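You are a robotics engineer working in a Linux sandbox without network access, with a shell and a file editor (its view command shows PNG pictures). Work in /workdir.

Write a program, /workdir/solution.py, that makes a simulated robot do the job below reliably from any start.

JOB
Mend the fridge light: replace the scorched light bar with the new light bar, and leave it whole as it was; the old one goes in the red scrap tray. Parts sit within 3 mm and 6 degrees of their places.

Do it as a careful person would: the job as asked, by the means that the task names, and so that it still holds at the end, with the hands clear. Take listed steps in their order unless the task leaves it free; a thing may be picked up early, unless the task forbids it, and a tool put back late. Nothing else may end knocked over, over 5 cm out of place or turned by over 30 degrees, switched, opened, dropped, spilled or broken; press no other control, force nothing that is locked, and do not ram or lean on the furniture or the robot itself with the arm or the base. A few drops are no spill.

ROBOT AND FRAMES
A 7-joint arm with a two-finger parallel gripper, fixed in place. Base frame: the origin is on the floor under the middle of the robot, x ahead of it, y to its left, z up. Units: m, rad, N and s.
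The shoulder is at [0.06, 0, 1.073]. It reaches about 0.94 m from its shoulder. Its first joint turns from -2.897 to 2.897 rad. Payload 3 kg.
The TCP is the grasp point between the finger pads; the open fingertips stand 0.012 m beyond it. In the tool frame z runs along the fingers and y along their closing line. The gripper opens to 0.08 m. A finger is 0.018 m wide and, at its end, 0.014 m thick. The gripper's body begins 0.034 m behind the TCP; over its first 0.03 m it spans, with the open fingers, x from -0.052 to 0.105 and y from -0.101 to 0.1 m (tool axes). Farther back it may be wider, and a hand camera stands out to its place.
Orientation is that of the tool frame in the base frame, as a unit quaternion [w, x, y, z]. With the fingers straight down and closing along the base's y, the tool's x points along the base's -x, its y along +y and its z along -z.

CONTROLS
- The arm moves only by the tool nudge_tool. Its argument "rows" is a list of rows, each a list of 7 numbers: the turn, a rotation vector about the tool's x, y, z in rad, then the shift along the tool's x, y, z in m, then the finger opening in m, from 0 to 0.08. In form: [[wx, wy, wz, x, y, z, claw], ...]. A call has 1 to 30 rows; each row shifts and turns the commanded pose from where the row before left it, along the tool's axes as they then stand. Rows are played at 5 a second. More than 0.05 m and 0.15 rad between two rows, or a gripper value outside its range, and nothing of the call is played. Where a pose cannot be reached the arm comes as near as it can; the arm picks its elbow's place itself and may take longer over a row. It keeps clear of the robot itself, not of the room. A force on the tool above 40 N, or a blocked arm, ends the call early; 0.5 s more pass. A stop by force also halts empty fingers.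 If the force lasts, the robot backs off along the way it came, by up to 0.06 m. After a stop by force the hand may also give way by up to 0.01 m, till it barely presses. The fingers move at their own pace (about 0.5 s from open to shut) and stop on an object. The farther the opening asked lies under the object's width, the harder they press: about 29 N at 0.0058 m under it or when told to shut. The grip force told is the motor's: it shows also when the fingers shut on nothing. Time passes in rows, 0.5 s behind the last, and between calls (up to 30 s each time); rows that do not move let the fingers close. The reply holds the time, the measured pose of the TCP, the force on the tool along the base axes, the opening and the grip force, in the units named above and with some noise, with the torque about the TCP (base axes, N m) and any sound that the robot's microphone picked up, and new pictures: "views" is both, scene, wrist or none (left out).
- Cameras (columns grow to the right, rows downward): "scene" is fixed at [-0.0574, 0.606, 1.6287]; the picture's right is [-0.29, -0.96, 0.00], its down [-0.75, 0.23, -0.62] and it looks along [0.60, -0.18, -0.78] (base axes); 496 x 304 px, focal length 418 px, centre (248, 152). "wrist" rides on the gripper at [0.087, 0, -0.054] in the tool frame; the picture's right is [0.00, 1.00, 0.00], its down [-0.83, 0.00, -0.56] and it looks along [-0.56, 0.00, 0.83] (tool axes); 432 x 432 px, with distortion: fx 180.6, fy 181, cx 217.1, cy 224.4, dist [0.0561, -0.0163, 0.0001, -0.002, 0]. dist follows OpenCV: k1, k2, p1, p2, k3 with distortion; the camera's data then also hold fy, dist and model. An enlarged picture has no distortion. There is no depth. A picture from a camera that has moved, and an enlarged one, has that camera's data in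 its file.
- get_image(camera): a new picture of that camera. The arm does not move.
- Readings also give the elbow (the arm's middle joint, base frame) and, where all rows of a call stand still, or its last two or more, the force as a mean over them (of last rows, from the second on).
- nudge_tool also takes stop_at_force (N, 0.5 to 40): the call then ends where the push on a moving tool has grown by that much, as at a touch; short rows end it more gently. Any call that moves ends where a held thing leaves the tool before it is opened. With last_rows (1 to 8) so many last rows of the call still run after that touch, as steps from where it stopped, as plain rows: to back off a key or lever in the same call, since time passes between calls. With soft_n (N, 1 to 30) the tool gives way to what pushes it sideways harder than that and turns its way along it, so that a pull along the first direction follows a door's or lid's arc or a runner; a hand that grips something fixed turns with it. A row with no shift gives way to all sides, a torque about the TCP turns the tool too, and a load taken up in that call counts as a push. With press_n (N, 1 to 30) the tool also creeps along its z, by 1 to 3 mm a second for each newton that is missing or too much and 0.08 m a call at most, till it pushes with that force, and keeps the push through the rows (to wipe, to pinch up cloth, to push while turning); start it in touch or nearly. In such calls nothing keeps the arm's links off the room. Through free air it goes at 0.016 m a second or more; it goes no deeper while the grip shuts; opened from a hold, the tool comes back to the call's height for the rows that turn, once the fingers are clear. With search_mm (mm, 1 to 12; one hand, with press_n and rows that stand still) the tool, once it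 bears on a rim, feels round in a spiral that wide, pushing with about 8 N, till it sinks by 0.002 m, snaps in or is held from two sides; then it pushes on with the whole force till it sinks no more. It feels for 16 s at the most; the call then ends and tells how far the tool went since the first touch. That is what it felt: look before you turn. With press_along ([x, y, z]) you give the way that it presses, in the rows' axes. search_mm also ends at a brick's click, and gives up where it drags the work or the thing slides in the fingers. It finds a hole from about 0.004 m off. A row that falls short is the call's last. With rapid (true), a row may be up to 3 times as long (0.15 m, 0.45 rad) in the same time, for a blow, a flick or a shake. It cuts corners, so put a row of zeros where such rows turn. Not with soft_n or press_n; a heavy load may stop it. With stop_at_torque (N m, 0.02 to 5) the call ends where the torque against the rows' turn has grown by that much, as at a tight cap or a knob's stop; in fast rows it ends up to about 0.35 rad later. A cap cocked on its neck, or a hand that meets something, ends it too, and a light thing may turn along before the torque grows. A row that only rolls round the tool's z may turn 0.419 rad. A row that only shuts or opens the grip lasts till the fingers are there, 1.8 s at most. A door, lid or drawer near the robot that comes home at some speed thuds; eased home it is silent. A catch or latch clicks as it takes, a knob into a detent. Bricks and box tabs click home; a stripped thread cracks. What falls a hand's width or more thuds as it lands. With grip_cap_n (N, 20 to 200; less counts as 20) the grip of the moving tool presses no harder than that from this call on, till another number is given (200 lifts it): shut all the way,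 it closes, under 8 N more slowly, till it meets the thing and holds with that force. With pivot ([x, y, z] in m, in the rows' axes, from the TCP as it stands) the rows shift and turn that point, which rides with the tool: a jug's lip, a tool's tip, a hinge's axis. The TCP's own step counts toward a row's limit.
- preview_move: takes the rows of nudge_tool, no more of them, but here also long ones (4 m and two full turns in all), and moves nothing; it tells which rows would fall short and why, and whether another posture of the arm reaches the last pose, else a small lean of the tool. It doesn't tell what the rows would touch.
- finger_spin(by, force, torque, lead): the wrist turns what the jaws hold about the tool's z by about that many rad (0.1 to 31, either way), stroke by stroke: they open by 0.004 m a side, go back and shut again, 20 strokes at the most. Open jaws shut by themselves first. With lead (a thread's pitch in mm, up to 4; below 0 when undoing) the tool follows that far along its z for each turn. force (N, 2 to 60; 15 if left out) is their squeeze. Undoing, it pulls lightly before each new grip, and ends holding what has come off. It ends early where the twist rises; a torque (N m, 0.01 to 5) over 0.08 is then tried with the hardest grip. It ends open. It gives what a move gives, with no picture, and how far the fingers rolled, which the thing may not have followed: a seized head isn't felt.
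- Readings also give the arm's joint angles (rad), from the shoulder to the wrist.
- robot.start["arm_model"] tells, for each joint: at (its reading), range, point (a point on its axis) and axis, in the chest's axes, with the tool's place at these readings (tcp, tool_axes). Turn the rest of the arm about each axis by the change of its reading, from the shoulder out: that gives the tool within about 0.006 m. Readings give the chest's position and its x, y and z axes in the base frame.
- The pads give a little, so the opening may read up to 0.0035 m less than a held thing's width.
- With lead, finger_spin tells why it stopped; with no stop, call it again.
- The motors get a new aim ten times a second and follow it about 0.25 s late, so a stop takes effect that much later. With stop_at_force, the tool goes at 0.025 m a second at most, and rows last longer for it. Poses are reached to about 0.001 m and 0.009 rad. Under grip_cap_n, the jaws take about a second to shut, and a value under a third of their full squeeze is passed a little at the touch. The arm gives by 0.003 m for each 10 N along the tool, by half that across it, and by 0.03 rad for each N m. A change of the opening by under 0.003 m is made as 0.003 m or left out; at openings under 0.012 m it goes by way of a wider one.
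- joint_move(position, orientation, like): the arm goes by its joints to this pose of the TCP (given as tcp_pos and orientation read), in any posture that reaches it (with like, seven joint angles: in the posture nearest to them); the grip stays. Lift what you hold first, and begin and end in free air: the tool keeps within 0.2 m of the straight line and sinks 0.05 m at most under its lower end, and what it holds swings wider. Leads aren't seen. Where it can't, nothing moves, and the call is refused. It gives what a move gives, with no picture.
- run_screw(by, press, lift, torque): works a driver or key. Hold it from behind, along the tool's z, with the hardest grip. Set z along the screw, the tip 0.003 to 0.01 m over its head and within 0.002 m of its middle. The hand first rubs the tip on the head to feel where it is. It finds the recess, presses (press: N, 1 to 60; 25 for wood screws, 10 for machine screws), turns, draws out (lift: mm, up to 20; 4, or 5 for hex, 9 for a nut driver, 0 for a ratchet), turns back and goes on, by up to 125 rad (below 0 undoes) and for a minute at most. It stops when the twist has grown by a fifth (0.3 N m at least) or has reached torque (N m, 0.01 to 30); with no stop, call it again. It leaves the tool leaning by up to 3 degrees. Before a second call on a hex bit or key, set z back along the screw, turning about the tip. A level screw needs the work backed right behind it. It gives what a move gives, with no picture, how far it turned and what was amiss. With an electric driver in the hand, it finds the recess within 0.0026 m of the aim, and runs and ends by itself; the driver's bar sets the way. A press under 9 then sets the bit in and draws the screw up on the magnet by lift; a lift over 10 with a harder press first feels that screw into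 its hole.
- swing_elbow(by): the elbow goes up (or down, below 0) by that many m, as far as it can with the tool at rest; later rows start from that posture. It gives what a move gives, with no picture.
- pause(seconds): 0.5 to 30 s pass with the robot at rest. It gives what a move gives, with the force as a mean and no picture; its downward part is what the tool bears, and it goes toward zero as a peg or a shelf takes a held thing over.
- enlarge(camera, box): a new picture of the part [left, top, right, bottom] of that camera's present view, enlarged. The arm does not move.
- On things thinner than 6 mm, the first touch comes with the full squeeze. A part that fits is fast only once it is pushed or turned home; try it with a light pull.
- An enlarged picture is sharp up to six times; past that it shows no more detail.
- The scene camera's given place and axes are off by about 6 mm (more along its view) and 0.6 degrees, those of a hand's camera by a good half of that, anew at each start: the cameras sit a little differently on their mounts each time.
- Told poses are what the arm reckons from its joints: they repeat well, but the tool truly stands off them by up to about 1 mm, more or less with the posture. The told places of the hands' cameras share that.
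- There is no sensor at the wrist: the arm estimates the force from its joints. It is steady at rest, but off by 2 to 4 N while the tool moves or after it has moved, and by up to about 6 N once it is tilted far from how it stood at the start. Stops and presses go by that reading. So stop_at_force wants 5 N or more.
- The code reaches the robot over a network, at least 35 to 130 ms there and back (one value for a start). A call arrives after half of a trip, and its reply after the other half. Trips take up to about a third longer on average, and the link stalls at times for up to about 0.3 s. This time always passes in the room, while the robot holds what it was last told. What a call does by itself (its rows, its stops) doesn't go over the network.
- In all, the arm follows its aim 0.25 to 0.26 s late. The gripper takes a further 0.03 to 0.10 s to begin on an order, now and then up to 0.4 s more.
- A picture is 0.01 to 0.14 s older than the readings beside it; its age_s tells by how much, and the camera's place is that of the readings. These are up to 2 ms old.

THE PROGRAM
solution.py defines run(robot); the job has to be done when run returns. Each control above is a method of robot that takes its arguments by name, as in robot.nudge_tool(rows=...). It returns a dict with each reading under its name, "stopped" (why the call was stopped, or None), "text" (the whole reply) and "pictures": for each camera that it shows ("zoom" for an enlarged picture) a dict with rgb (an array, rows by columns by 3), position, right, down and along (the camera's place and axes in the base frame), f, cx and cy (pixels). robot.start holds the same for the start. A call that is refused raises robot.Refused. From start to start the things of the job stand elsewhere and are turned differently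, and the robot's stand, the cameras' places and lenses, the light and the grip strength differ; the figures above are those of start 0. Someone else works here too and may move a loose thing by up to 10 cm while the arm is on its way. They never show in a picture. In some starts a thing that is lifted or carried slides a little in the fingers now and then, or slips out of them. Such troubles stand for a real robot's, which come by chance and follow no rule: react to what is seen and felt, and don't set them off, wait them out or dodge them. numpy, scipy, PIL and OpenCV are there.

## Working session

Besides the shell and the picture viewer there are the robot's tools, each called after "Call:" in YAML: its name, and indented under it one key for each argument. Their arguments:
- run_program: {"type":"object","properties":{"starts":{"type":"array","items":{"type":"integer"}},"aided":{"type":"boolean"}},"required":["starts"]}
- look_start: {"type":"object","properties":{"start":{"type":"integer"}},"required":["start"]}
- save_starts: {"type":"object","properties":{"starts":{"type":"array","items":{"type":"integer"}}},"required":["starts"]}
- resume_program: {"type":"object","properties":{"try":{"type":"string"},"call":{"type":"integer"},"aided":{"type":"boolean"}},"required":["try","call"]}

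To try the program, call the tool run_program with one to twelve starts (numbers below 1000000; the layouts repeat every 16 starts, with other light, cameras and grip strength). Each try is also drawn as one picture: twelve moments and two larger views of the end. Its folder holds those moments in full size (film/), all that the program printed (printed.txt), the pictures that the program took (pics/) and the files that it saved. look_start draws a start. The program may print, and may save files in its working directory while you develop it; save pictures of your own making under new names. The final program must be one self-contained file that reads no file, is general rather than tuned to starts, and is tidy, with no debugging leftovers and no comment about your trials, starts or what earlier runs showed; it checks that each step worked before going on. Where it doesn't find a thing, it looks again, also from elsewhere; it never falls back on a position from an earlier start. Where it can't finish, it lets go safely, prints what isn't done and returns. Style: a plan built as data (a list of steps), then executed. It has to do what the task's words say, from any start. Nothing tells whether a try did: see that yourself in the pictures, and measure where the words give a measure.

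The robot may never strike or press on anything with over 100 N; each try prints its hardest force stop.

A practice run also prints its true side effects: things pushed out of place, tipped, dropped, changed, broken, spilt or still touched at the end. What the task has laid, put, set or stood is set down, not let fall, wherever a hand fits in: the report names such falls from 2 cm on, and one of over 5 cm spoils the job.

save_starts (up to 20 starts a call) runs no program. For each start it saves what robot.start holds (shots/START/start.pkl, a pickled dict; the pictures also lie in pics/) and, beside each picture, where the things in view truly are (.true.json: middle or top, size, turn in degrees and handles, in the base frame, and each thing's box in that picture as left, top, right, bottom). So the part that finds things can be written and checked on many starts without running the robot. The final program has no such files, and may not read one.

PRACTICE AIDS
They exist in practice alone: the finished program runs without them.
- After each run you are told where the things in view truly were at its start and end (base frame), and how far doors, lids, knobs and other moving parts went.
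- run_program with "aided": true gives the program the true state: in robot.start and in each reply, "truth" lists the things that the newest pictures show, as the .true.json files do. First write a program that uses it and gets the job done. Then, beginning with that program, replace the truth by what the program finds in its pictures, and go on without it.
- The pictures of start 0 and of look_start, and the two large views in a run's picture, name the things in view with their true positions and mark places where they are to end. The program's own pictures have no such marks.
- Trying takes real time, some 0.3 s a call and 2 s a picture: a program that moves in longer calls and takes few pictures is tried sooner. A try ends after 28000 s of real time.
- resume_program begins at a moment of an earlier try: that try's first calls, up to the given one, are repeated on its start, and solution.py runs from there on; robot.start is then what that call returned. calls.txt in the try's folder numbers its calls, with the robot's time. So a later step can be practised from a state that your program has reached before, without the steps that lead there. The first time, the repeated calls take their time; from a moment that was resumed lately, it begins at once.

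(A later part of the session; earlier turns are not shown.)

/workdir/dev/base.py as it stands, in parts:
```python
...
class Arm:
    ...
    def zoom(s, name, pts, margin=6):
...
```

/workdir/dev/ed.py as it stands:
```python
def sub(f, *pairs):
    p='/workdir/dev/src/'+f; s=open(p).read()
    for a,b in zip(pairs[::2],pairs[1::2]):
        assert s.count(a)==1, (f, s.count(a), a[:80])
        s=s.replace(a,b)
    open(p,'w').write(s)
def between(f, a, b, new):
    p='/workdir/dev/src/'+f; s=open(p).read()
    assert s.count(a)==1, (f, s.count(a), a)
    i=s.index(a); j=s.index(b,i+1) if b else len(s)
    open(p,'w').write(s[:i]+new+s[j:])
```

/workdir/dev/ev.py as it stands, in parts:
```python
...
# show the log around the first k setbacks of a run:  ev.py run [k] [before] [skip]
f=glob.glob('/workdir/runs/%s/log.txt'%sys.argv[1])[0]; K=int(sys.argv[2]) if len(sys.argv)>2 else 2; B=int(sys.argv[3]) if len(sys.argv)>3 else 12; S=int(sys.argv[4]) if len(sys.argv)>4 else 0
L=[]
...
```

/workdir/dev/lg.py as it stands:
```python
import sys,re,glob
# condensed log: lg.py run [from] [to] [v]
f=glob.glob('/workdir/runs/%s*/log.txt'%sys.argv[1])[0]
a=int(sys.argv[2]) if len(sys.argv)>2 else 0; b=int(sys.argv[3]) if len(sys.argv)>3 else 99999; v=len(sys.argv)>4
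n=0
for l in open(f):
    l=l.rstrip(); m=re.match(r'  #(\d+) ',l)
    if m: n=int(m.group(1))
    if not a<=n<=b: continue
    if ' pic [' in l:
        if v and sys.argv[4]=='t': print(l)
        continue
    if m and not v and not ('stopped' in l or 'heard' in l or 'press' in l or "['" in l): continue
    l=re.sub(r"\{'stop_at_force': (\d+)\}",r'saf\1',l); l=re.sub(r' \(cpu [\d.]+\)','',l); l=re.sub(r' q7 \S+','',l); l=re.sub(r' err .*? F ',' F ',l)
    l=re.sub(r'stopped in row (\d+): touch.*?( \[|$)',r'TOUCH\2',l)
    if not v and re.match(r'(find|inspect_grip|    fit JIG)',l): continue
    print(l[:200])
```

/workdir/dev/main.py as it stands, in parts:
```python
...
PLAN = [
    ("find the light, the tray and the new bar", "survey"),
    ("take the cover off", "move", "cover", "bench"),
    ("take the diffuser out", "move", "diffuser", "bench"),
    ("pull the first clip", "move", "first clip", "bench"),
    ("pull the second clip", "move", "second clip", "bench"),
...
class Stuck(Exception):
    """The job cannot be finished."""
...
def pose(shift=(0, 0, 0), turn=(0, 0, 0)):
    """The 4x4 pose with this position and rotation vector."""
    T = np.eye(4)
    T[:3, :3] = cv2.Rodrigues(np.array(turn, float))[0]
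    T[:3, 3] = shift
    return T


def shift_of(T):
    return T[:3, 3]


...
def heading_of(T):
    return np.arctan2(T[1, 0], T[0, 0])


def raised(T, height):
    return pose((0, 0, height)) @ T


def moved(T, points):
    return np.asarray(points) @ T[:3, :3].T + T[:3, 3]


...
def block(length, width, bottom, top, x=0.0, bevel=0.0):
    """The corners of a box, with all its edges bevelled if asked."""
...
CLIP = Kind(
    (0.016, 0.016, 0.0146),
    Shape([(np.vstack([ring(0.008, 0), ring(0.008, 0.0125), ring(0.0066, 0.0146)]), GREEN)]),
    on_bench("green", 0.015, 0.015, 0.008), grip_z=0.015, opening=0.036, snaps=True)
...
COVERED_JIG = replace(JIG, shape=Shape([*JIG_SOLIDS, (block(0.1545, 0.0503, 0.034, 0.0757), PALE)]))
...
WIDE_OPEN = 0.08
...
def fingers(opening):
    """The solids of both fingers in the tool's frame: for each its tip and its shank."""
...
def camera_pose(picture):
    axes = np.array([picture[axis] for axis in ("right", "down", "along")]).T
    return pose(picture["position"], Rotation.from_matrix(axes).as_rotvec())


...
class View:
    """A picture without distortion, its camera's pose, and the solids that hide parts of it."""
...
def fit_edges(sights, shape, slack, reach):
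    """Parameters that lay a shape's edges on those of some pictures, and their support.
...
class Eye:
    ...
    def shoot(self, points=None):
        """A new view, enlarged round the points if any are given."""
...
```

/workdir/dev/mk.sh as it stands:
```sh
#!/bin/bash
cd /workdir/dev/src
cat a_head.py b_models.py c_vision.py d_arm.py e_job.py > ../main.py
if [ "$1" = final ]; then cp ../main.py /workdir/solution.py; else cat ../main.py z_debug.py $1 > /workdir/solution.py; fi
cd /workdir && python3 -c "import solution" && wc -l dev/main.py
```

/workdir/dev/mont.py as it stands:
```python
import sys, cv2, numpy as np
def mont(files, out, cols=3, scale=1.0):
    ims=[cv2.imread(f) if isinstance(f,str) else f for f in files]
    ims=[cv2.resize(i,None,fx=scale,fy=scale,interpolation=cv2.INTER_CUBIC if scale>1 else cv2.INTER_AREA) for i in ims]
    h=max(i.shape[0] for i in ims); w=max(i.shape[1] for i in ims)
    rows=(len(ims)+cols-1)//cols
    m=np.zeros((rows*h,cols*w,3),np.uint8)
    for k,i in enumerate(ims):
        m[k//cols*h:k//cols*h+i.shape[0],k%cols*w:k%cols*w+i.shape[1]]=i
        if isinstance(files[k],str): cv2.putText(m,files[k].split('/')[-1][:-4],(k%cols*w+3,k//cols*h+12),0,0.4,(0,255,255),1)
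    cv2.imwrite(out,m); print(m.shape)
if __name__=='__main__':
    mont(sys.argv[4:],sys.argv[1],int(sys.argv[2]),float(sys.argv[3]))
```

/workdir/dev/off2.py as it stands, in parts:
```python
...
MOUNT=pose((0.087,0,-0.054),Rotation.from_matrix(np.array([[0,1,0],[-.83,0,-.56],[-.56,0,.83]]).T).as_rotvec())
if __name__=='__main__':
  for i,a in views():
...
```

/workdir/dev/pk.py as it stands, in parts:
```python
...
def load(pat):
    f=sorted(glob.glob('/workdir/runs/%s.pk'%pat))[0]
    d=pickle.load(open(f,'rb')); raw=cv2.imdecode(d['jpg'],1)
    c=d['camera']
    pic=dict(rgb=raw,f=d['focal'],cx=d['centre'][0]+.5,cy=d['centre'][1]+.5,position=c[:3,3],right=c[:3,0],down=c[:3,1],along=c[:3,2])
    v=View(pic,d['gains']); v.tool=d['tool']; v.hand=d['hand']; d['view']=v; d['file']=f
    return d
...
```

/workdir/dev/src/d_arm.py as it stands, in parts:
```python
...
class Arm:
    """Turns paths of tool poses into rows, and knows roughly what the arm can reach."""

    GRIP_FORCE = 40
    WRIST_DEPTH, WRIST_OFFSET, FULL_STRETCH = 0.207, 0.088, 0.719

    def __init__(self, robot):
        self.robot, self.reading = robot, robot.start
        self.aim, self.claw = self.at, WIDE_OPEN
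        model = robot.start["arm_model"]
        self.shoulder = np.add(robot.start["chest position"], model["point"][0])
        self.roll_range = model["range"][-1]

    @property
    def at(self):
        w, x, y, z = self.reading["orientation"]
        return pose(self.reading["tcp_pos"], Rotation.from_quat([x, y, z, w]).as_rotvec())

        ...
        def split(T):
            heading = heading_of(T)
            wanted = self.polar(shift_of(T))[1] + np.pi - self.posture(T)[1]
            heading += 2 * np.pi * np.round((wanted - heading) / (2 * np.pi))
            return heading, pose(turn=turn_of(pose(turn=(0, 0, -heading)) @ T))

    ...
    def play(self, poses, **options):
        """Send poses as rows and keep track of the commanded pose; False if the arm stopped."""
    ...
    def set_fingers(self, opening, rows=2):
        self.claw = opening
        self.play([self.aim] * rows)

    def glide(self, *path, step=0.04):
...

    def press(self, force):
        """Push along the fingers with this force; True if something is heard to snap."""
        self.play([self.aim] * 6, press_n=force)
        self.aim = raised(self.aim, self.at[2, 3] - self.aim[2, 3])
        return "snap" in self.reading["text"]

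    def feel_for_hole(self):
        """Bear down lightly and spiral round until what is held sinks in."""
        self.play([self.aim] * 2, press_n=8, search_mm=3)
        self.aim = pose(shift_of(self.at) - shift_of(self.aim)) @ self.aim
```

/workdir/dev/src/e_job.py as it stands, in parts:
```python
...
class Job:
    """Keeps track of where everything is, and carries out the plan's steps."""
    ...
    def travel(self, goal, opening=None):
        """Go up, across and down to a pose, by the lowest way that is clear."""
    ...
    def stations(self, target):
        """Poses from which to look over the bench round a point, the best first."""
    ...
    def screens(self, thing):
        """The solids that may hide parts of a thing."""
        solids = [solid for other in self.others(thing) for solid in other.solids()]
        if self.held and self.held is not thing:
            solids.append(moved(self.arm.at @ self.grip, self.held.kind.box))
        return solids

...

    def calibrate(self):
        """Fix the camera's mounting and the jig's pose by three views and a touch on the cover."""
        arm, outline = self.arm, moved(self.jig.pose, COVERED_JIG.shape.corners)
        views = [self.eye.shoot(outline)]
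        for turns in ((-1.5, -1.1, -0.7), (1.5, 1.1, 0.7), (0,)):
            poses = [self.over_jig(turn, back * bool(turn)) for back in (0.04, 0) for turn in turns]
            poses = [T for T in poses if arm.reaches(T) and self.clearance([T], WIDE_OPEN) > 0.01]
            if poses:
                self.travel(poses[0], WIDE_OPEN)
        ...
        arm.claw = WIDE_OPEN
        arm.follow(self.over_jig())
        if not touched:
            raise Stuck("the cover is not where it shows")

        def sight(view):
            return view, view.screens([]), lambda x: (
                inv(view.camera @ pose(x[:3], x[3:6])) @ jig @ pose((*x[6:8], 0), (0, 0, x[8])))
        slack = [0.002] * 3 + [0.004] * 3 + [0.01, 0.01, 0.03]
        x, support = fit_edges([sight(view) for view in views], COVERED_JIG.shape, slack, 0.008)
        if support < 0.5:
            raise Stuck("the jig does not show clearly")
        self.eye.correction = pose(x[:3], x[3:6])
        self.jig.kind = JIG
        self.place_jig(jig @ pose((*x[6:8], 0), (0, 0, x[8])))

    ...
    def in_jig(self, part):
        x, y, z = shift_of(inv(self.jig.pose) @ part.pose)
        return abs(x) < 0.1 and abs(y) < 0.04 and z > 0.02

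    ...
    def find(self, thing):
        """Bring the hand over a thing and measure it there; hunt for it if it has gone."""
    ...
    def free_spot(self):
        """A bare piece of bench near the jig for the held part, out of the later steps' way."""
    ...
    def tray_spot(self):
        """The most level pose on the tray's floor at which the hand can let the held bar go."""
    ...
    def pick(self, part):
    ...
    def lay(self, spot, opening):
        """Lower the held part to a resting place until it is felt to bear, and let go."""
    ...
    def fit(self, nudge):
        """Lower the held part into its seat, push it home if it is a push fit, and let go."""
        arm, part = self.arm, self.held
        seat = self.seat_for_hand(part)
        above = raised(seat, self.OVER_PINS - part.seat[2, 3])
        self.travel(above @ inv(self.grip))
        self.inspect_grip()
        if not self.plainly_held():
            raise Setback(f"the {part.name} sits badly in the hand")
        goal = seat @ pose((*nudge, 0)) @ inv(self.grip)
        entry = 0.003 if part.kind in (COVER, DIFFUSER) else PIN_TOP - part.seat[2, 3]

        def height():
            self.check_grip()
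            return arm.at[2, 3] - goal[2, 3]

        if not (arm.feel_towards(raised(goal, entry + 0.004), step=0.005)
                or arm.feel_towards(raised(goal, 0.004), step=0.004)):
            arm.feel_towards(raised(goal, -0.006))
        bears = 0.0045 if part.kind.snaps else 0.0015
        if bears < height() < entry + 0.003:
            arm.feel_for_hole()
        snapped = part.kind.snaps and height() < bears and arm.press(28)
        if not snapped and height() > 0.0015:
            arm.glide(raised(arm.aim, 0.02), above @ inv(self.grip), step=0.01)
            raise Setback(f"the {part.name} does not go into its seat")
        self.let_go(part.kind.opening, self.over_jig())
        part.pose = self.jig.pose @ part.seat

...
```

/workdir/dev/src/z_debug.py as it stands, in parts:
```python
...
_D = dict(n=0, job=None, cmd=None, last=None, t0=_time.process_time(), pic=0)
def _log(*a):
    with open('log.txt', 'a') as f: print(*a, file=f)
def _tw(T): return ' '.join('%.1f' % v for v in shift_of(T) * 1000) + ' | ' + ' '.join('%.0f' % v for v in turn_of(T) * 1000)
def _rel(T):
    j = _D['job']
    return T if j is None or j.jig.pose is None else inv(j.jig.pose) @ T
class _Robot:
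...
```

```bash
cd /workdir && python3 dev/lg.py 014_start28 152 185 v | cut -c1-220; grep -h "press_n" runs/014_start*/log.txt | sed -E "s/.* at (\S+ \S+ \S+) .* F (\[[^]]*\]) w(\S+) .* q7 \S+/\1 \2 \3/" | cut -c1-100
```

```text
  #152 t247.1 n5  at -56.5 0.5 77.9 | 2 1 -1  F [-1.0, 1.0, -2.2] w15.2/0 g39
!! Setback the second clip does not go into its seat
fit
  #153 t248.3 n3  at -56.4 0.5 93.5 | -0 0 -1  F [-0.2, 0.5, -2.2] w15.2/0 g39
inspect_grip
    fit CLIP sup 0.94  at -56.3 0.4 77.8 | 1 -7 -0  moved 0.1 0.0 0.0 | -0 -8 -0
   grip 0.1 0.8 15.4 | 0 9 -0
  #155 t249.8 n3 saf6 at -56.9 0.4 83.5 | -4 9 -3  F [-1.9, 0.6, -0.5] w15.2/0 g40
  #156 t251.0 n3 saf6 at -56.6 0.2 74.8 | -5 7 -1  F [-1.6, -0.4, -0.8] w15.2/0 g39
  #157 t252.2 n6 saf6 at -56.2 0.4 73.4 | -6 8 -1  F [-2.9, 0.6, -0.3] w15.2/0 g39 stopped in row 3: the force on the tool changed by as much a
  #158 t254.1 n6 {'press_n': 28} at -56.4 0.2 71.9 | -1 8 -3  F [-3.9, -16.5, 27.1] w15.2/0 g39  ['heard: snap']
  #159 t256.1 n2  at -56.4 0.2 71.9 | -4 9 -1  F [-1.9, 1.2, -0.1] w36.0/36 g0
  #160 t257.3 n3  at -57.1 0.2 95.4 | -4 9 -1  F [-1.2, -0.6, -1.6] w36.0/36 g0
  #161 t258.5 n2  at 0.8 0.1 125.6 | -1 -3 -1  F [-0.6, 0.7, -1.7] w36.0/36 g0
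    fit JIG sup 1.00  at 0.2 -0.1 0.0 | 0 -0 0  moved 0.2 -0.1 0.0 | 0 -0 0
    fit CLIP sup 1.00  at -57.3 -0.0 56.0 | 0 -0 -0  moved -1.1 -0.1 0.0 | 0 -0 -0
move first clip seat
find first clip
  #163 t261.4 n10  at 161.7 -35.2 67.6 | -1 -3 -2  F [-0.7, -0.3, -0.8] w36.0/36 g0
    fit CLIP sup 1.00  at 162.2 -35.2 0.4 | 0 -0 -1  moved 0.0 0.0 -0.1 | 0 0 0
pick first clip
  #165 t262.8 n3  at 161.6 -35.2 67.7 | -1 -3 -2  F [-0.7, -0.3, -0.8] w36.0/36 g0
  #166 t265.6 n11 saf6 at 162.2 -35.5 16.1 | -1 -3 -2  F [-1.9, 0.1, 1.3] w36.0/36 g0
  #167 t267.5 n5  at 162.1 -35.6 16.2 | -1 -3 -2  F [-1.9, 0.0, 1.2] w15.2/0 g39
  #168 t268.9 n4  at 161.7 -35.8 67.8 | -1 -3 -2  F [-1.4, -1.3, -2.2] w15.2/0 g39
   grip -0.1 0.8 15.8 | 0 -3 -0
fit
  #169 t270.9 n7  at 54.9 0.0 94.7 | -1 -3 -2  F [0.5, 0.6, -1.8] w15.2/0 g39
inspect_grip
    fit CLIP sup 0.88  at 54.9 0.0 79.1 | -2 13 -0  moved -0.3 0.0 0.5 | -0 12 -0
   grip 0.0 0.8 15.3 | 0 -14 -0
  #171 t272.4 n3 saf6 at 55.0 -0.3 83.5 | 2 -10 -2  F [-0.3, -1.2, 0.0] w15.2/0 g39
  #172 t273.6 n3 saf6 at 55.4 -0.1 75.3 | 3 -12 -2  F [0.5, -2.2, -0.2] w15.2/0 g40
  #173 t275.2 n6 saf6 at 55.2 0.0 73.6 | 2 -10 -2  F [-1.7, -1.5, 0.1] w15.2/0 g39 stopped in row 5: the force on the tool changed by as much a
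  #174 t277.0 n6 {'press_n': 28} at 55.5 0.0 71.8 | 5 -11 -2  F [-4.4, -15.5, 27.9] w15.2/0 g38  ['heard: snap']
  #175 t279.1 n2  at 55.6 -0.0 71.7 | 4 -9 -2  F [-1.4, 0.1, -1.3] w36.0/36 g0
  #176 t280.5 n3  at 56.1 0.2 96.3 | -3 -14 -2  F [-1.2, -0.9, -1.1] w36.0/36 g0
  #177 t281.5 n2  at 0.7 -0.3 125.3 | -1 -3 -2  F [0.0, -1.0, 0.2] w36.0/36 g0
    fit JIG sup 1.00  at -0.3 0.1 0.0 | 0 -0 -0  moved -0.3 0.1 0.0 | 0 -0 -0
    fit CLIP sup 1.00  at 55.9 -0.0 56.0 | -0 -0 0  moved -0.4 0.1 0.0 | -0 -0 0
move diffuser seat
find diffuser
  #179 t284.4 n10  at 149.5 -98.7 69.1 | 1 -2 -1  F [-0.5, -0.7, -0.6] w46.0/46 g0
    fit DIFFUSER sup 0.00  at 150.7 -98.5 -0.1 | -0 -0 -0  moved 0.0 -0.0 -0.0 | 0 0 -0
hunt
  #181 t289.6 n22  at 192.1 -189.8 359.2 | 124 198 -1146  F [-0.7, 2.0, 0.6] w80.0/80 g0
    matches white [[0.772, 0.443, 0.851, -0.814], [0.363, 0.243, 0.646, -0.914], [0.211, 0.133, 0.781, -0.864], [0.208, 0.608, 0.726, 0.536]]
    fit LEAFLET sup 1.00  at 70.2 229.2 0.0 | 0 0 -51  moved 7.7 -0.4 0.0 | 0 0 -21
    matches cream [[0.173, 0.351, 0.531, 2.4], [0.065, 0.351, 0.534, 1.8], [0.056, 0.351, 0.529, 3.0], [0.045, 0.401, 0.254, 2.5]]
    fit DIFFUSER sup 0.98  at 223.4 -60.1 -0.4 | -0 0 3139  moved -0.2 -1.4 -0.4 | 0 0 -45
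  #184 t297.9 n22  at 222.3 -60.0 68.0 | 0 4 -1  F [-2.2, -1.4, 1.0] w46.0/46 g0
    fit DIFFUSER sup 1.00  at 223.1 -60.8 -0.4 | -0 0 3140  moved 0.2 0.7 -0.0 | 0 0 1
pick diffuser
-55.9 -0.2 71.5 [-0.1, -13.0, 28.3] 14.9/0  ['heard: snap']
55.1 -0.3 72.4 [-3.0, -11.0, 29.7] 15.1/0  ['heard: snap']
-0.2 -0.2 66.3 [-1.7, -12.1, 28.0] 50.5/0  ['heard: snap']
-0.2 -0.4 52.0 [-0.6, 1.9, -0.1] 23.2/0 stopped in row 2: it sank and bears again, or is held from t
-56.2 0.2 72.1 [-3.7, -13.5, 26.8] 15.2/0  ['heard: snap']
55.5 0.1 71.8 [-6.3, -15.5, 28.3] 15.2/0  ['heard: snap']
0.3 0.1 66.2 [-4.9, -14.0, 27.2] 50.4/0  ['heard: snap']
-55.5 -0.0 72.5 [0.1, 0.4, 1.4] 15.1/0 stopped in row 2: it sank and bears again, or is held from t 
-56.2 -0.1 71.4 [-7.2, -8.7, 28.8] 14.9/0  ['heard: snap']
56.5 0.3 71.4 [-9.1, -8.6, 29.6] 15.1/0  ['heard: snap']
-0.5 -0.0 66.6 [-10.1, -9.4, 26.8] 50.4/0  ['heard: snap']
-56.6 0.5 73.1 [-4.8, -15.0, 27.8] 15.2/0  
-56.4 0.2 71.9 [-3.9, -16.5, 27.1] 15.2/0  ['heard: snap']
55.5 0.0 71.8 [-4.4, -15.5, 27.9] 15.2/0  ['heard: snap']
-0.3 -0.0 66.9 [-3.5, -16.9, 25.6] 50.4/0  ['heard: snap']
-0.2 -0.0 60.8 [1.2, -0.1, 0.7] 33.3/0 stopped in row 2: it sank and bears again, or is held from t 
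-56.3 0.4 71.2 [-0.3, -14.1, 28.9] 15.0/0  ['heard: snap']
55.6 -0.2 71.7 [-2.7, -13.0, 27.4] 15.0/0  ['heard: snap']
-0.2 0.4 66.9 [0.0, -18.3, 28.5] 50.3/0  ['heard: snap']
-56.5 0.2 71.4 [-3.6, -13.7, 27.2] 15.1/0  ['heard: snap']
54.8 0.3 71.4 [-5.5, -7.3, 27.2] 15.1/0  ['heard: snap']
-0.3 0.2 66.4 [-5.0, -11.4, 27.3] 50.4/0  ['heard: snap']
13.8 0.8 50.4 [-0.3, -0.6, 0.0] 23.1/0 stopped in row 2: it sank and bears again, or is held from t 
-55.9 -0.2 73.1 [-0.3, 0.4, 0.4] 15.0/0 stopped in row 2: it sank and bears again, or is held from t
-56.6 -0.1 71.6 [-7.7, -9.2, 28.7] 15.0/0  ['heard: snap']
55.7 0.0 72.6 [-6.2, -6.7, 28.1] 15.0/0  ['heard: snap']
-0.4 -0.1 66.7 [-5.5, -11.3, 28.1] 50.4/0  ['heard: snap']
-56.5 0.2 71.3 [-6.4, -10.0, 27.8] 15.0/0  ['heard: snap']
55.9 0.0 71.9 [-7.8, -9.6, 27.3] 15.0/0  ['heard: snap']
-0.2 0.1 66.4 [-6.5, -11.8, 26.8] 50.3/0  ['heard: snap']
-56.1 -0.0 71.6 [-2.5, -15.7, 27.2] 15.1/0  ['heard: snap']
56.0 0.4 71.5 [-3.7, -12.3, 27.5] 15.1/0  ['heard: snap']
-0.2 0.0 66.3 [-1.6, -16.2, 27.4] 50.4/0  ['heard: snap']
-56.1 0.0 72.1 [-3.5, -14.5, 28.2] 15.0/0  ['heard: snap']
55.7 -0.1 72.5 [-4.2, -12.3, 27.2] 15.2/0  ['heard: snap']
-0.5 -0.1 67.1 [-4.3, -14.1, 29.0] 50.4/0  ['heard: snap']
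-56.3 -0.1 71.4 [-10.8, -9.6, 27.7] 15.2/0  ['heard: snap']
55.6 0.0 71.6 [-12.3, -7.8, 29.2] 15.2/0  ['heard: snap']
-0.2 -0.4 66.5 [-12.3, -9.9, 28.0] 50.4/0  ['heard: snap']
```

```bash
cd /workdir && python3 dev/mont.py pics/m1.png 4 1 runs/014_start21/pics/005_zoom.png runs/014_start21/pics/007_zoom.png runs/014_start21/pics/010_zoom.png runs/014_start21/pics/012_zoom.png
```

```text
(432, 1728, 3)
```

View /workdir/pics/m1.png

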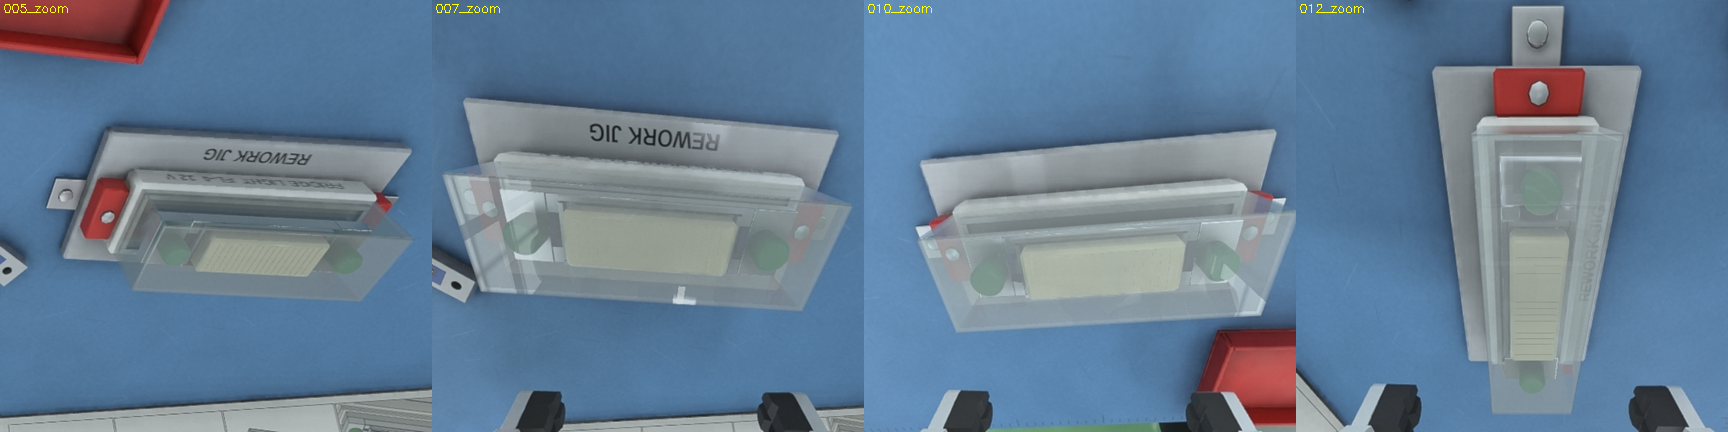

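```bash
cd /workdir && grep -n "stopped" runs/014_start28/log.txt | grep -v "changed by" | cut -c1-260; python3 dev/lg.py 014_start28 196 215 v | cut -c1-200
cat > dev/t5.py <<'E'
import sys,json,re; sys.path.insert(0,'dev')
from pk import *
from PIL import Image
def pic(f):
    d=json.load(open(f[:-3]+'json')); d['rgb']=np.array(Image.open(f).convert('RGB')); return d
def views(run):
    fs=sorted(glob.glob('runs/%s/pics/*zoom.png'%run)); L=open('runs/%s/log.txt'%run).read()
    n=len(re.findall(' pic ',L[:L.index('calibrate')])); d=load(run+'/fit/*COVERED_JIG')
    mount=inv(d['tool'])@d['camera']; V=[]
    for f in fs[n:n+4]:
        p=pic(f); v=View(p,d['gains']); v.tool=camera_pose(p)@inv(mount); v.hand=[moved(v.tool,s) for s in (*fingers(.08),block(0.026, 0.2, -0.06, -0.034))]; V.append(v)
    return V,d['T']
def cal(V,jig,reach,sl=None):
    def sight(view):
        return view, view.screens([]), lambda x: (inv(view.camera @ pose(x[:3], x[3:6])) @ jig @ pose((*x[6:8], 0), (0, 0, x[8])))
    return fit_edges([sight(v) for v in V], COVERED_JIG.shape, sl or [0.002]*3+[0.004]*3+[0.01,0.01,0.03], reach)
if __name__=='__main__':
  for run in sorted(glob.glob('runs/01[24]*')):
    run=run[5:]; V,T=views(run); T=pose((*T[:2,3],.7402),(0,0,heading_of(T))); out=[]
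    for reach in (.008,.014,.02):
        x,s=cal(V,T,reach); out.append('%.2f %s'%(s,(x[[0,1,2,6,7]]*1e3).round(1)))
    print(run,*out)
E
python3 dev/t5.py
```

```text
105:  #59 t106.6 n2  at 162.6 -35.1 15.2 | 3 -7 -1  err 0.3 1.6 -0.1 | 3 2 -1  F [0.2, -0.7, 0.2] w33.8/36 g0 q7 -0.91 stopped in row 1: the force on the tool passed its limit at  
  #196 t315.6 n3  at -0.8 0.3 112.4 | -2 6 -1  F [0.3, -0.4, -0.8] w46.0/46 g0
  #197 t316.4 n1  at 0.4 -0.1 123.9 | 0 4 -1  F [-0.3, -0.4, -3.5] w46.0/46 g0
    fit JIG sup 1.00  at 0.4 0.0 0.0 | 0 -0 -1  moved 0.4 0.0 0.0 | 0 -0 -1
    fit DIFFUSER sup 0.97  at -0.6 0.4 56.0 | -0 -0 -1  moved -0.2 0.5 0.0 | -0 -0 -1
move cover seat
find cover
  #199 t319.3 n9  at -0.7 -136.3 84.6 | 1 3 -1  F [-1.6, 0.5, -1.5] w74.0/74 g0
    fit COVER sup 1.00  at -0.6 -136.2 0.3 | 0 2 0  moved 0.2 -0.1 -0.1 | 0 1 0
pick cover
  #201 t320.8 n3  at -0.7 -136.3 84.6 | 1 3 -1  F [-1.5, 0.4, -1.5] w74.0/74 g0
  #202 t323.6 n11 saf6 at -0.9 -136.3 33.0 | -0 0 -1  F [-0.2, -0.3, -1.1] w74.0/74 g0
  #203 t325.8 n5  at -0.8 -136.5 32.6 | -1 2 -1  F [-0.2, -0.2, -1.0] w50.4/0 g39
  #204 t327.3 n4  at -0.7 -136.3 84.9 | -1 2 -1  F [-2.8, -0.2, -1.3] w50.4/0 g39
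   grip -0.3 0.8 32.3 | -0 -0 -0
fit
  #205 t329.5 n8  at -1.3 0.6 110.6 | 1 3 -1  F [-0.9, -0.9, -0.5] w50.4/0 g39
inspect_grip
    fit COVER sup 1.00  at -1.2 0.2 78.0 | -1 0 -1  moved -0.1 0.0 -0.1 | -0 -2 0
   grip -0.1 0.8 32.4 | 0 2 -0
  #207 t332.1 n8 saf6 at -1.1 0.3 74.2 | 1 3 -1  F [-1.0, -0.1, -1.1] w50.4/0 g40
  #208 t332.9 n1 saf6 at -1.0 0.6 70.9 | 1 3 -1  F [-0.3, -0.9, -0.7] w50.4/0 g39
  #209 t334.7 n6 saf6 at -1.0 0.2 68.0 | 1 3 -1  F [-1.3, 0.0, 0.5] w50.4/0 g40 stopped in row 6: the force on the tool changed by as much a
  #210 t336.5 n6 {'press_n': 28} at -0.3 -0.0 66.9 | 1 3 -1  F [-3.5, -16.9, 25.6] w50.4/0 g39  ['heard: snap']
  #211 t338.6 n2  at -0.3 -0.1 66.8 | 0 4 -1  F [-1.0, 0.3, -2.0] w74.4/74 g0
  #212 t339.8 n3  at -1.5 0.8 89.8 | 1 3 -1  F [-0.2, -0.1, -1.9] w74.4/74 g0
  #213 t340.6 n1  at -0.3 -0.8 125.2 | -1 2 -1  F [-0.5, -0.1, -0.3] w74.4/74 g0
    fit JIG sup 1.00  at -0.0 0.1 0.0 | 0 -0 0  moved -0.0 0.1 0.0 | 0 -0 0
    fit COVER sup 1.00  at -1.5 -0.0 34.0 | -0 0 -1  moved -1.5 0.1 0.0 | -0 0 -1
withdraw
  #215 t345.3 n19  at 51.5 -85.7 360.5 | 115 197 -1019  F [-1.6, 1.1, -0.5] w80.0/80 g0
012_start18 0.94 [-4.9  1.6 -1.5 -3.5  0.9] 0.94 [-4.9  1.6 -1.5 -3.5  0.9] 0.94 [-4.9  1.6 -1.5 -3.5  0.9]
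012_start20 0.96 [-3.7 -3.9  0.1 -3.9  0.3] 0.96 [-3.7 -3.9  0.1 -3.9  0.3] 0.96 [-3.7 -3.9  0.1 -3.9  0.3]
012_start22 0.92 [-2.9  0.4 -1.3 -3.8  1.8] 0.93 [-2.9  0.4 -1.3 -3.8  1.8] 0.93 [-2.9  0.4 -1.3 -3.8  1.8]
012_start23 0.84 [-2.7  0.3 -0.4 -2.6  0.1] 0.84 [-2.7  0.3 -0.4 -2.6  0.1] 0.84 [-2.7  0.3 -0.4 -2.6  0.1]
012_start24 0.89 [ 2.6  2.1  4.5  1.7 -4.3] 0.89 [ 2.6  2.1  4.5  1.7 -4.3] 0.89 [ 2.6  2.1  4.5  1.7 -4.3]
012_start25 0.86 [-0.4  0.7 -7.6 -1.1  2. ] 0.85 [-0.4  0.7 -7.6 -1.1  2. ] 0.85 [-0.4  0.7 -7.6 -1.1  2. ]
012_start26 0.92 [-0.8 -2.5 -1.9 -0.3  5.3] 0.92 [-0.8 -2.5 -1.9 -0.3  5.3] 0.92 [-0.8 -2.5 -1.9 -0.3  5.3]
012_start27 0.91 [-0.4  0.1 -0.9 -1.2  1.4] 0.90 [-0.4  0.1 -0.9 -1.2  1.4] 0.90 [-0.4  0.1 -0.9 -1.2  1.4]
014_start13 0.92 [-0.1 -2.  -6.  -2.   3.1] 0.92 [-0.1 -2.  -6.  -2.   3.1] 0.92 [-0.1 -2.  -6.  -2.   3.1]
014_start14 0.95 [-1.6  1.5 -5.6 -2.8  1.1] 0.95 [-1.6  1.5 -5.5 -2.8  1.1] 0.95 [-1.6  1.5 -5.5 -2.8  1.1]
014_start15 0.79 [ 2.2 -2.9 -4.2  2.5  7.5] 0.80 [ 2.2 -3.  -4.2  2.5  7.5] 0.80 [ 2.2 -3.  -4.2  2.5  7.5]
014_start21 0.42 [ 1.5  2.4 -0.8  0.6  0.9] 0.94 [-5.  -2.9 -4.5 -6.   7. ] 0.94 [-5.  -2.9 -4.5 -6.   7. ]
014_start28 0.94 [-0.3 -1.1 -1.   1.9  3.6] 0.94 [-0.3 -1.1 -1.   1.9  3.6] 0.94 [-0.3 -1.1 -1.   1.9  3.6]
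014_start29 0.94 [ 2.4  1.3 -0.2  2.6 -2.5] 0.94 [ 2.4  1.3 -0.2  2.6 -2.5] 0.94 [ 2.4  1.3 -0.2  2.6 -2.5]
014_start30 0.94 [-1.   1.7  6.4 -2.1 -7.2] 0.94 [-1.   1.7  6.4 -2.1 -7.2] 0.94 [-1.   1.7  6.4 -2.1 -7.2]
014_start31 0.83 [-1.  -0.4 -4.6 -1.4  5.6] 0.83 [-1.  -0.4 -4.6 -1.4  5.6] 0.83 [-1.  -0.4 -4.6 -1.4  5.6]
014_start32 0.93 [ 1.  -2.6  4.3  1.1 -1.9] 0.93 [ 1.  -2.5  4.3  1.1 -1.9] 0.93 [ 1.  -2.6  4.3  1.1 -1.9]
014_start33 0.93 [-2.4  4.5  1.5 -2.6 -6.2] 0.92 [-2.4  4.5  1.5 -2.6 -6.2] 0.92 [-2.4  4.5  1.5 -2.6 -6.2]
014_start34 0.94 [ 0.3  2.4 -4.6  2.5  1.1] 0.94 [ 0.3  2.4 -4.6  2.5  1.1] 0.94 [ 0.3  2.4 -4.6  2.5  1.1]
014_start35 0.88 [ 0.9  1.9  3.8  1.6 -4.4] 0.88 [ 0.9  1.9  3.8  1.6 -4.4] 0.91 [ 0.9  1.9  3.8  1.6 -4.4]
```

```bash
cd /workdir && sed -n 98,107p runs/014_start28/log.txt | cut -c1-250; grep -h -A1 "changed by" runs/014*/log.txt | grep -v "^--" | sed -E "s/.* at \S+ \S+ (\S+) .* err (\S+ \S+ \S+) .* F (\[[^]]*\]) w(\S+) .*/\1 | \2 | \3 \4/" | paste - - | head -24
```

```text
  #55 t100.9 n7  at 162.0 -36.1 68.0 | 2 1 -1  err -0.2 0.5 0.5 | 2 1 -1  F [-1.4, -0.6, 0.3] w15.0/0 g39 q7 -0.94  
inspect_grip (cpu 14.5)
  #56 pic [181, 256, 253, 328] ('new light bar', [0.441, 0.698, 0.746], -21.0, 0) ('reflector', [0.237, 0.732, 0.792], -45.0, 0) ('diffuser', [0.274, 0.556, 0.746], -45.0, 0) ('push clip', [0.197, 0.771, 0.804], -45.0, 0) ('push clip', [0.326, 0.592,
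    fit CLIP sup 0.94  at 162.1 -36.4 53.2 | 2 10 1  moved -0.3 0.0 0.8 | -0 9 -0
   grip -0.2 0.8 14.7 | 0 -9 0
  #57 t104.0 n10 {'stop_at_force': 6} at 162.7 -36.0 19.9 | 6 -8 -1  err 0.4 0.7 0.2 | 6 1 -1  F [-0.2, 0.5, 0.8] w15.0/0 g39 q7 -0.91  
  #58 t105.7 n7 {'stop_at_force': 6} at 162.5 -35.3 15.3 | 6 -8 -1  err 0.3 1.4 8.6 | 6 1 -1  F [-0.1, -1.5, -2.0] w15.0/0 g39 q7 -0.91 stopped in row 5: the force on the tool changed by as much a 
  #59 t106.6 n2  at 162.6 -35.1 15.2 | 3 -7 -1  err 0.3 1.6 -0.1 | 3 2 -1  F [0.2, -0.7, 0.2] w33.8/36 g0 q7 -0.91 stopped in row 1: the force on the tool passed its limit at  
  #60 t107.8 n3  at 162.5 -35.5 55.4 | 3 -7 -1  err 0.1 1.2 0.2 | 3 2 -1  F [-0.2, 0.2, -0.9] w36.0/36 g0 q7 -0.93  
  #61 t108.6 n1  at 162.8 -36.6 66.4 | 1 -8 -1  err 0.4 0.1 -0.3 | 1 1 -1  F [-0.4, 0.7, -1.1] w36.0/36 g0 q7 -0.93  
91.4 | -0.6 -0.1 17.8 | [0.8, -0.2, 2.4] 20.0/20	125.4 | 0.2 -0.3 0.4 | [0.3, 1.2, 1.3] 79.7/80
32.0 | -0.2 0.4 8.4 | [0.4, 0.9, 0.9] 50.5/0	32.0 | -0.2 0.4 -0.0 | [0.3, 0.9, 1.3] 74.5/74
17.6 | 0.1 0.3 7.8 | [1.9, -0.7, 2.3] 25.1/0	17.3 | 0.3 -0.1 -0.3 | [1.6, 0.1, 3.1] 45.9/46
14.9 | -0.0 1.7 8.5 | [2.0, 0.9, 2.5] 15.1/0	14.8 | -0.4 1.0 -0.1 | [1.2, 0.8, 0.9] 36.2/36
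13.7 | -0.3 0.3 8.3 | [0.1, 1.2, 2.8] 15.1/0	13.7 | -0.4 0.3 0.0 | [0.1, 1.4, 2.4] 36.2/36
14.3 | -0.6 1.5 8.0 | [1.2, -1.5, 2.9] 32.9/0	14.4 | 0.1 0.6 0.1 | [0.6, -0.6, 2.1] 54.0/54
19.9 | -0.1 0.8 8.8 | [0.5, 1.1, 2.4] 23.2/0	20.0 | -0.1 0.8 0.1 | [0.4, 1.1, 2.0] 34.3/34
51.3 | -0.3 0.5 6.4 | [1.1, 1.5, 0.6] 23.2/0	51.3 | 0.5 -0.4 -0.0 | [0.4, 1.8, 1.0] 38.1/38
61.9 | 0.1 0.5 6.1 | [1.4, -0.3, 2.2] 32.9/0	61.9 | 0.2 0.5 -0.0 | [0.5, -1.1, 1.8] 54.0/54
72.8 | 0.2 0.1 8.1 | [1.0, 0.9, 1.2] 14.9/0	71.5 | -0.4 0.1 -1.3 | [-0.1, -13.0, 28.3] 14.9/0
73.5 | -0.3 0.3 7.9 | [0.4, 1.3, 2.2] 15.1/0	72.4 | -0.4 0.0 -1.1 | [-3.0, -11.0, 29.7] 15.1/0
72.2 | -0.5 0.4 5.6 | [0.7, 2.0, 3.1] 25.1/0	72.2 | -0.2 0.6 0.0 | [1.4, 0.8, 3.4] 45.9/46
67.5 | 0.4 0.4 7.7 | [1.1, 0.9, 2.7] 50.5/0	66.3 | 0.4 0.0 -1.2 | [-1.7, -12.1, 28.0] 50.5/0
92.0 | -0.6 0.2 18.4 | [-0.1, -1.1, 0.6] 20.0/20	125.1 | 0.2 -0.3 0.1 | [0.2, 0.5, 0.6] 80.0/80
31.4 | -0.4 0.1 8.3 | [-0.4, 0.0, 0.6] 50.4/0	31.4 | -0.5 0.2 -0.0 | [-0.4, 0.1, 0.7] 74.4/74
16.8 | -0.5 0.6 7.6 | [0.1, 0.4, 0.4] 24.8/0	16.8 | -0.1 -0.3 -0.0 | [0.0, 0.5, -0.2] 46.0/46
14.7 | 0.1 1.1 8.8 | [0.2, 0.2, 0.4] 15.2/0	14.6 | 0.1 0.6 -0.1 | [0.3, 0.8, 0.1] 36.0/36
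15.2 | 0.6 -0.1 8.5 | [-0.1, 1.3, 1.9] 14.8/0	15.2 | 0.5 -0.1 -0.0 | [0.4, 0.9, 0.8] 36.0/36
14.6 | -0.2 1.2 8.3 | [0.5, 0.0, 0.0] 32.8/0	14.6 | -0.3 1.2 -0.0 | [0.4, 0.2, -0.3] 54.0/54
20.7 | -0.7 0.1 8.8 | [0.8, 0.8, 0.5] 23.2/0	21.0 | 0.4 -0.3 0.3 | [0.8, 0.4, -0.2] 34.4/34
80.0 | 0.5 0.8 24.7 | [0.0, 0.5, 0.0] 23.2/0	52.0 | 1.3 -0.7 -28.0 | [-0.6, 1.9, -0.1] 23.2/0
61.4 | 0.2 -0.0 6.1 | [0.7, -0.8, 0.6] 32.8/0	61.4 | 0.2 0.0 0.0 | [0.8, -0.5, 0.3] 54.0/54
73.3 | 0.7 0.4 8.0 | [0.5, 0.0, 0.3] 15.2/0	72.1 | 0.3 -0.1 -1.2 | [-3.7, -13.5, 26.8] 15.2/0
73.0 | 0.0 0.3 8.0 | [-0.1, -0.2, 0.6] 15.2/0	71.8 | 0.5 0.1 -1.2 | [-6.3, -15.5, 28.3] 15.2/0
```

```bash
cd /workdir && PYTHONPATH=dev python3 - <<'E'
from ed import *
sub('e_job.py',
'''        slack = [0.002] * 3 + [0.004] * 3 + [0.01, 0.01, 0.03]
        x, support = fit_edges([sight(view) for view in views], COVERED_JIG.shape, slack, 0.008)
''','''        sights, slack = list(map(sight, views)), [0.003] * 3 + [0.005] * 3 + [0.01, 0.01, 0.03]
        x, support = max((fit_edges(sights, COVERED_JIG.shape, slack, reach)
                          for reach in (0.012, 0.02, 0.03)), key=lambda fit: fit[1])
''','arm.press(28)','arm.press()')
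between('d_arm.py','    def press(self, force):','    def feel_for_hole','''    def press(self):
        """Push along the fingers, yielding to the side load if need be; True if it snaps."""
        aside = np.zeros(3)
        for force in (27, 30, 30):
            self.play([pose(aside) @ self.aim] * 6, press_n=force)
            if "snap" in self.reading["text"]:
                break
            aside = np.multiply(self.reading["force"], (self.GIVE, self.GIVE, 0))
        self.aim = raised(self.aim, self.at[2, 3] - self.aim[2, 3])
        return "snap" in self.reading["text"]

''')
sub('d_arm.py','''    GRIP_FORCE = 40
''','''    GRIP_FORCE = 40
    GIVE = 0.00015  # m for each N across the tool
''','''        self.play([self.aim] * rows)
''','''        if not self.play([self.aim] * rows):
            self.play([self.aim] * rows)
''')
E
cat > dev/src/x_drop.py <<'E'

# ---- simulated slips
_rng = np.random.default_rng(int(abs(hash(str(_time.time()))) % 1e9))
_P = dict(p=1.0, most=1, who=None)
_D['drops'] = {}
_pick0 = Job.pick
def _pick(self, part):
    _D['doom'] = None
    key = (part.name, self.in_jig(part))
    if _rng.random() < _P['p'] and _D['drops'].get(part.name, 0) < _P['most'] and (not _P['who'] or _P['who'] in part.name):
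        _D['doom'] = [int(_rng.choice([-1, 0, 1, 2, 3, 4, 5, 6])), part.pose[2, 3]]
    return _pick0(self, part)
Job.pick = _pick
_ga = _Robot.__getattr__
def _ga2(s, name):
    call = _ga(s, name)
    if name != 'nudge_tool': return call
    def f(**kw):
        j, doom = _D['job'], _D.get('doom')
        if not (j.held and doom) or set(kw) - {'rows', 'grip_cap_n'}: return call(**kw)
        T = j.arm.aim; rows = kw['rows']
        for k, row in enumerate(rows):
            T = T @ pose(row[3:6], row[:3])
            if (T @ j.grip)[2, 3] - doom[1] > 0.02 and any(abs(v) > 1e-4 for v in row[:6]):
                doom[0] -= 1
                if doom[0] < 0: break
        else: return call(**kw)
        _D['doom'] = None; _D['drops'][j.held.name] = _D['drops'].get(j.held.name, 0) + 1
        _log('DROP', j.held.name, _tw(_rel(T @ j.grip)))
        w = min(0.08, j.held.kind.size[1] + 0.012)
        rows = rows[:k] + [r[:6] + [w] for r in rows[k:k + 2]] + [[0] * 6 + [w]]
        call(**{**kw, 'rows': rows})
        r = dict(call(rows=[[0.0] * 7] * 3, grip_cap_n=40)); r['stopped'] = 'stopped in row 1: the held thing left the tool'
        return r
    return f
_Robot.__getattr__ = _ga2
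E
cat dev/src/x_drop.py > dev/src/x_stat.py; cat >> dev/src/x_stat.py <<'E'
def _move(self, name, goal):
    if goal == 'seat': raise Stuck('stat')
    part = self.parts[name]
    try:
        self.find(part); self.pick(part); self.lay(self.free_spot() if goal == 'bench' else self.tray_spot(), part.kind.opening)
    except Setback:
        self.held = None
        for st in list(self.stations(shift_of(self.arm.at)))[:2]:
            self.travel(st, WIDE_OPEN); v = self.eye.shoot()
        for t in _D['truth']:
            if t['name'].split()[-1] == name.split()[-1] and 'new' not in t['name']:
                c = (inv(self.jig.pose) @ np.r_[t['centre'], 1])[:3] * 1000
                _log('LANDED', t['name'], c.round(0), 'yaw %.0f tilt %s' % ((t['yaw'] - np.degrees(heading_of(self.jig.pose)) + 180) % 360 - 180, t['tilt']))
                if name != 'x' and abs(c[0]) < 100 and abs(c[1]) < 45 and c[2] > 40 and part.kind is not CLIP and _D['drops'].get(name):
                    part.pose = self.jig.pose @ part.seat; _D['again'] = 1
        if _D.pop('again', 0):
            try: self.find(part); self.pick(part); self.lay(self.free_spot(), part.kind.opening)
            except Setback: raise Stuck('stat')
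        else: part.pose = None
_wrapmove = Job.move
Job.move = _move
PLAN[:] = PLAN[:8]
Job.withdraw = lambda self: None
print = lambda *a: None
E
dev/mk.sh x_stat.py
```

```text
1122 dev/main.py
```

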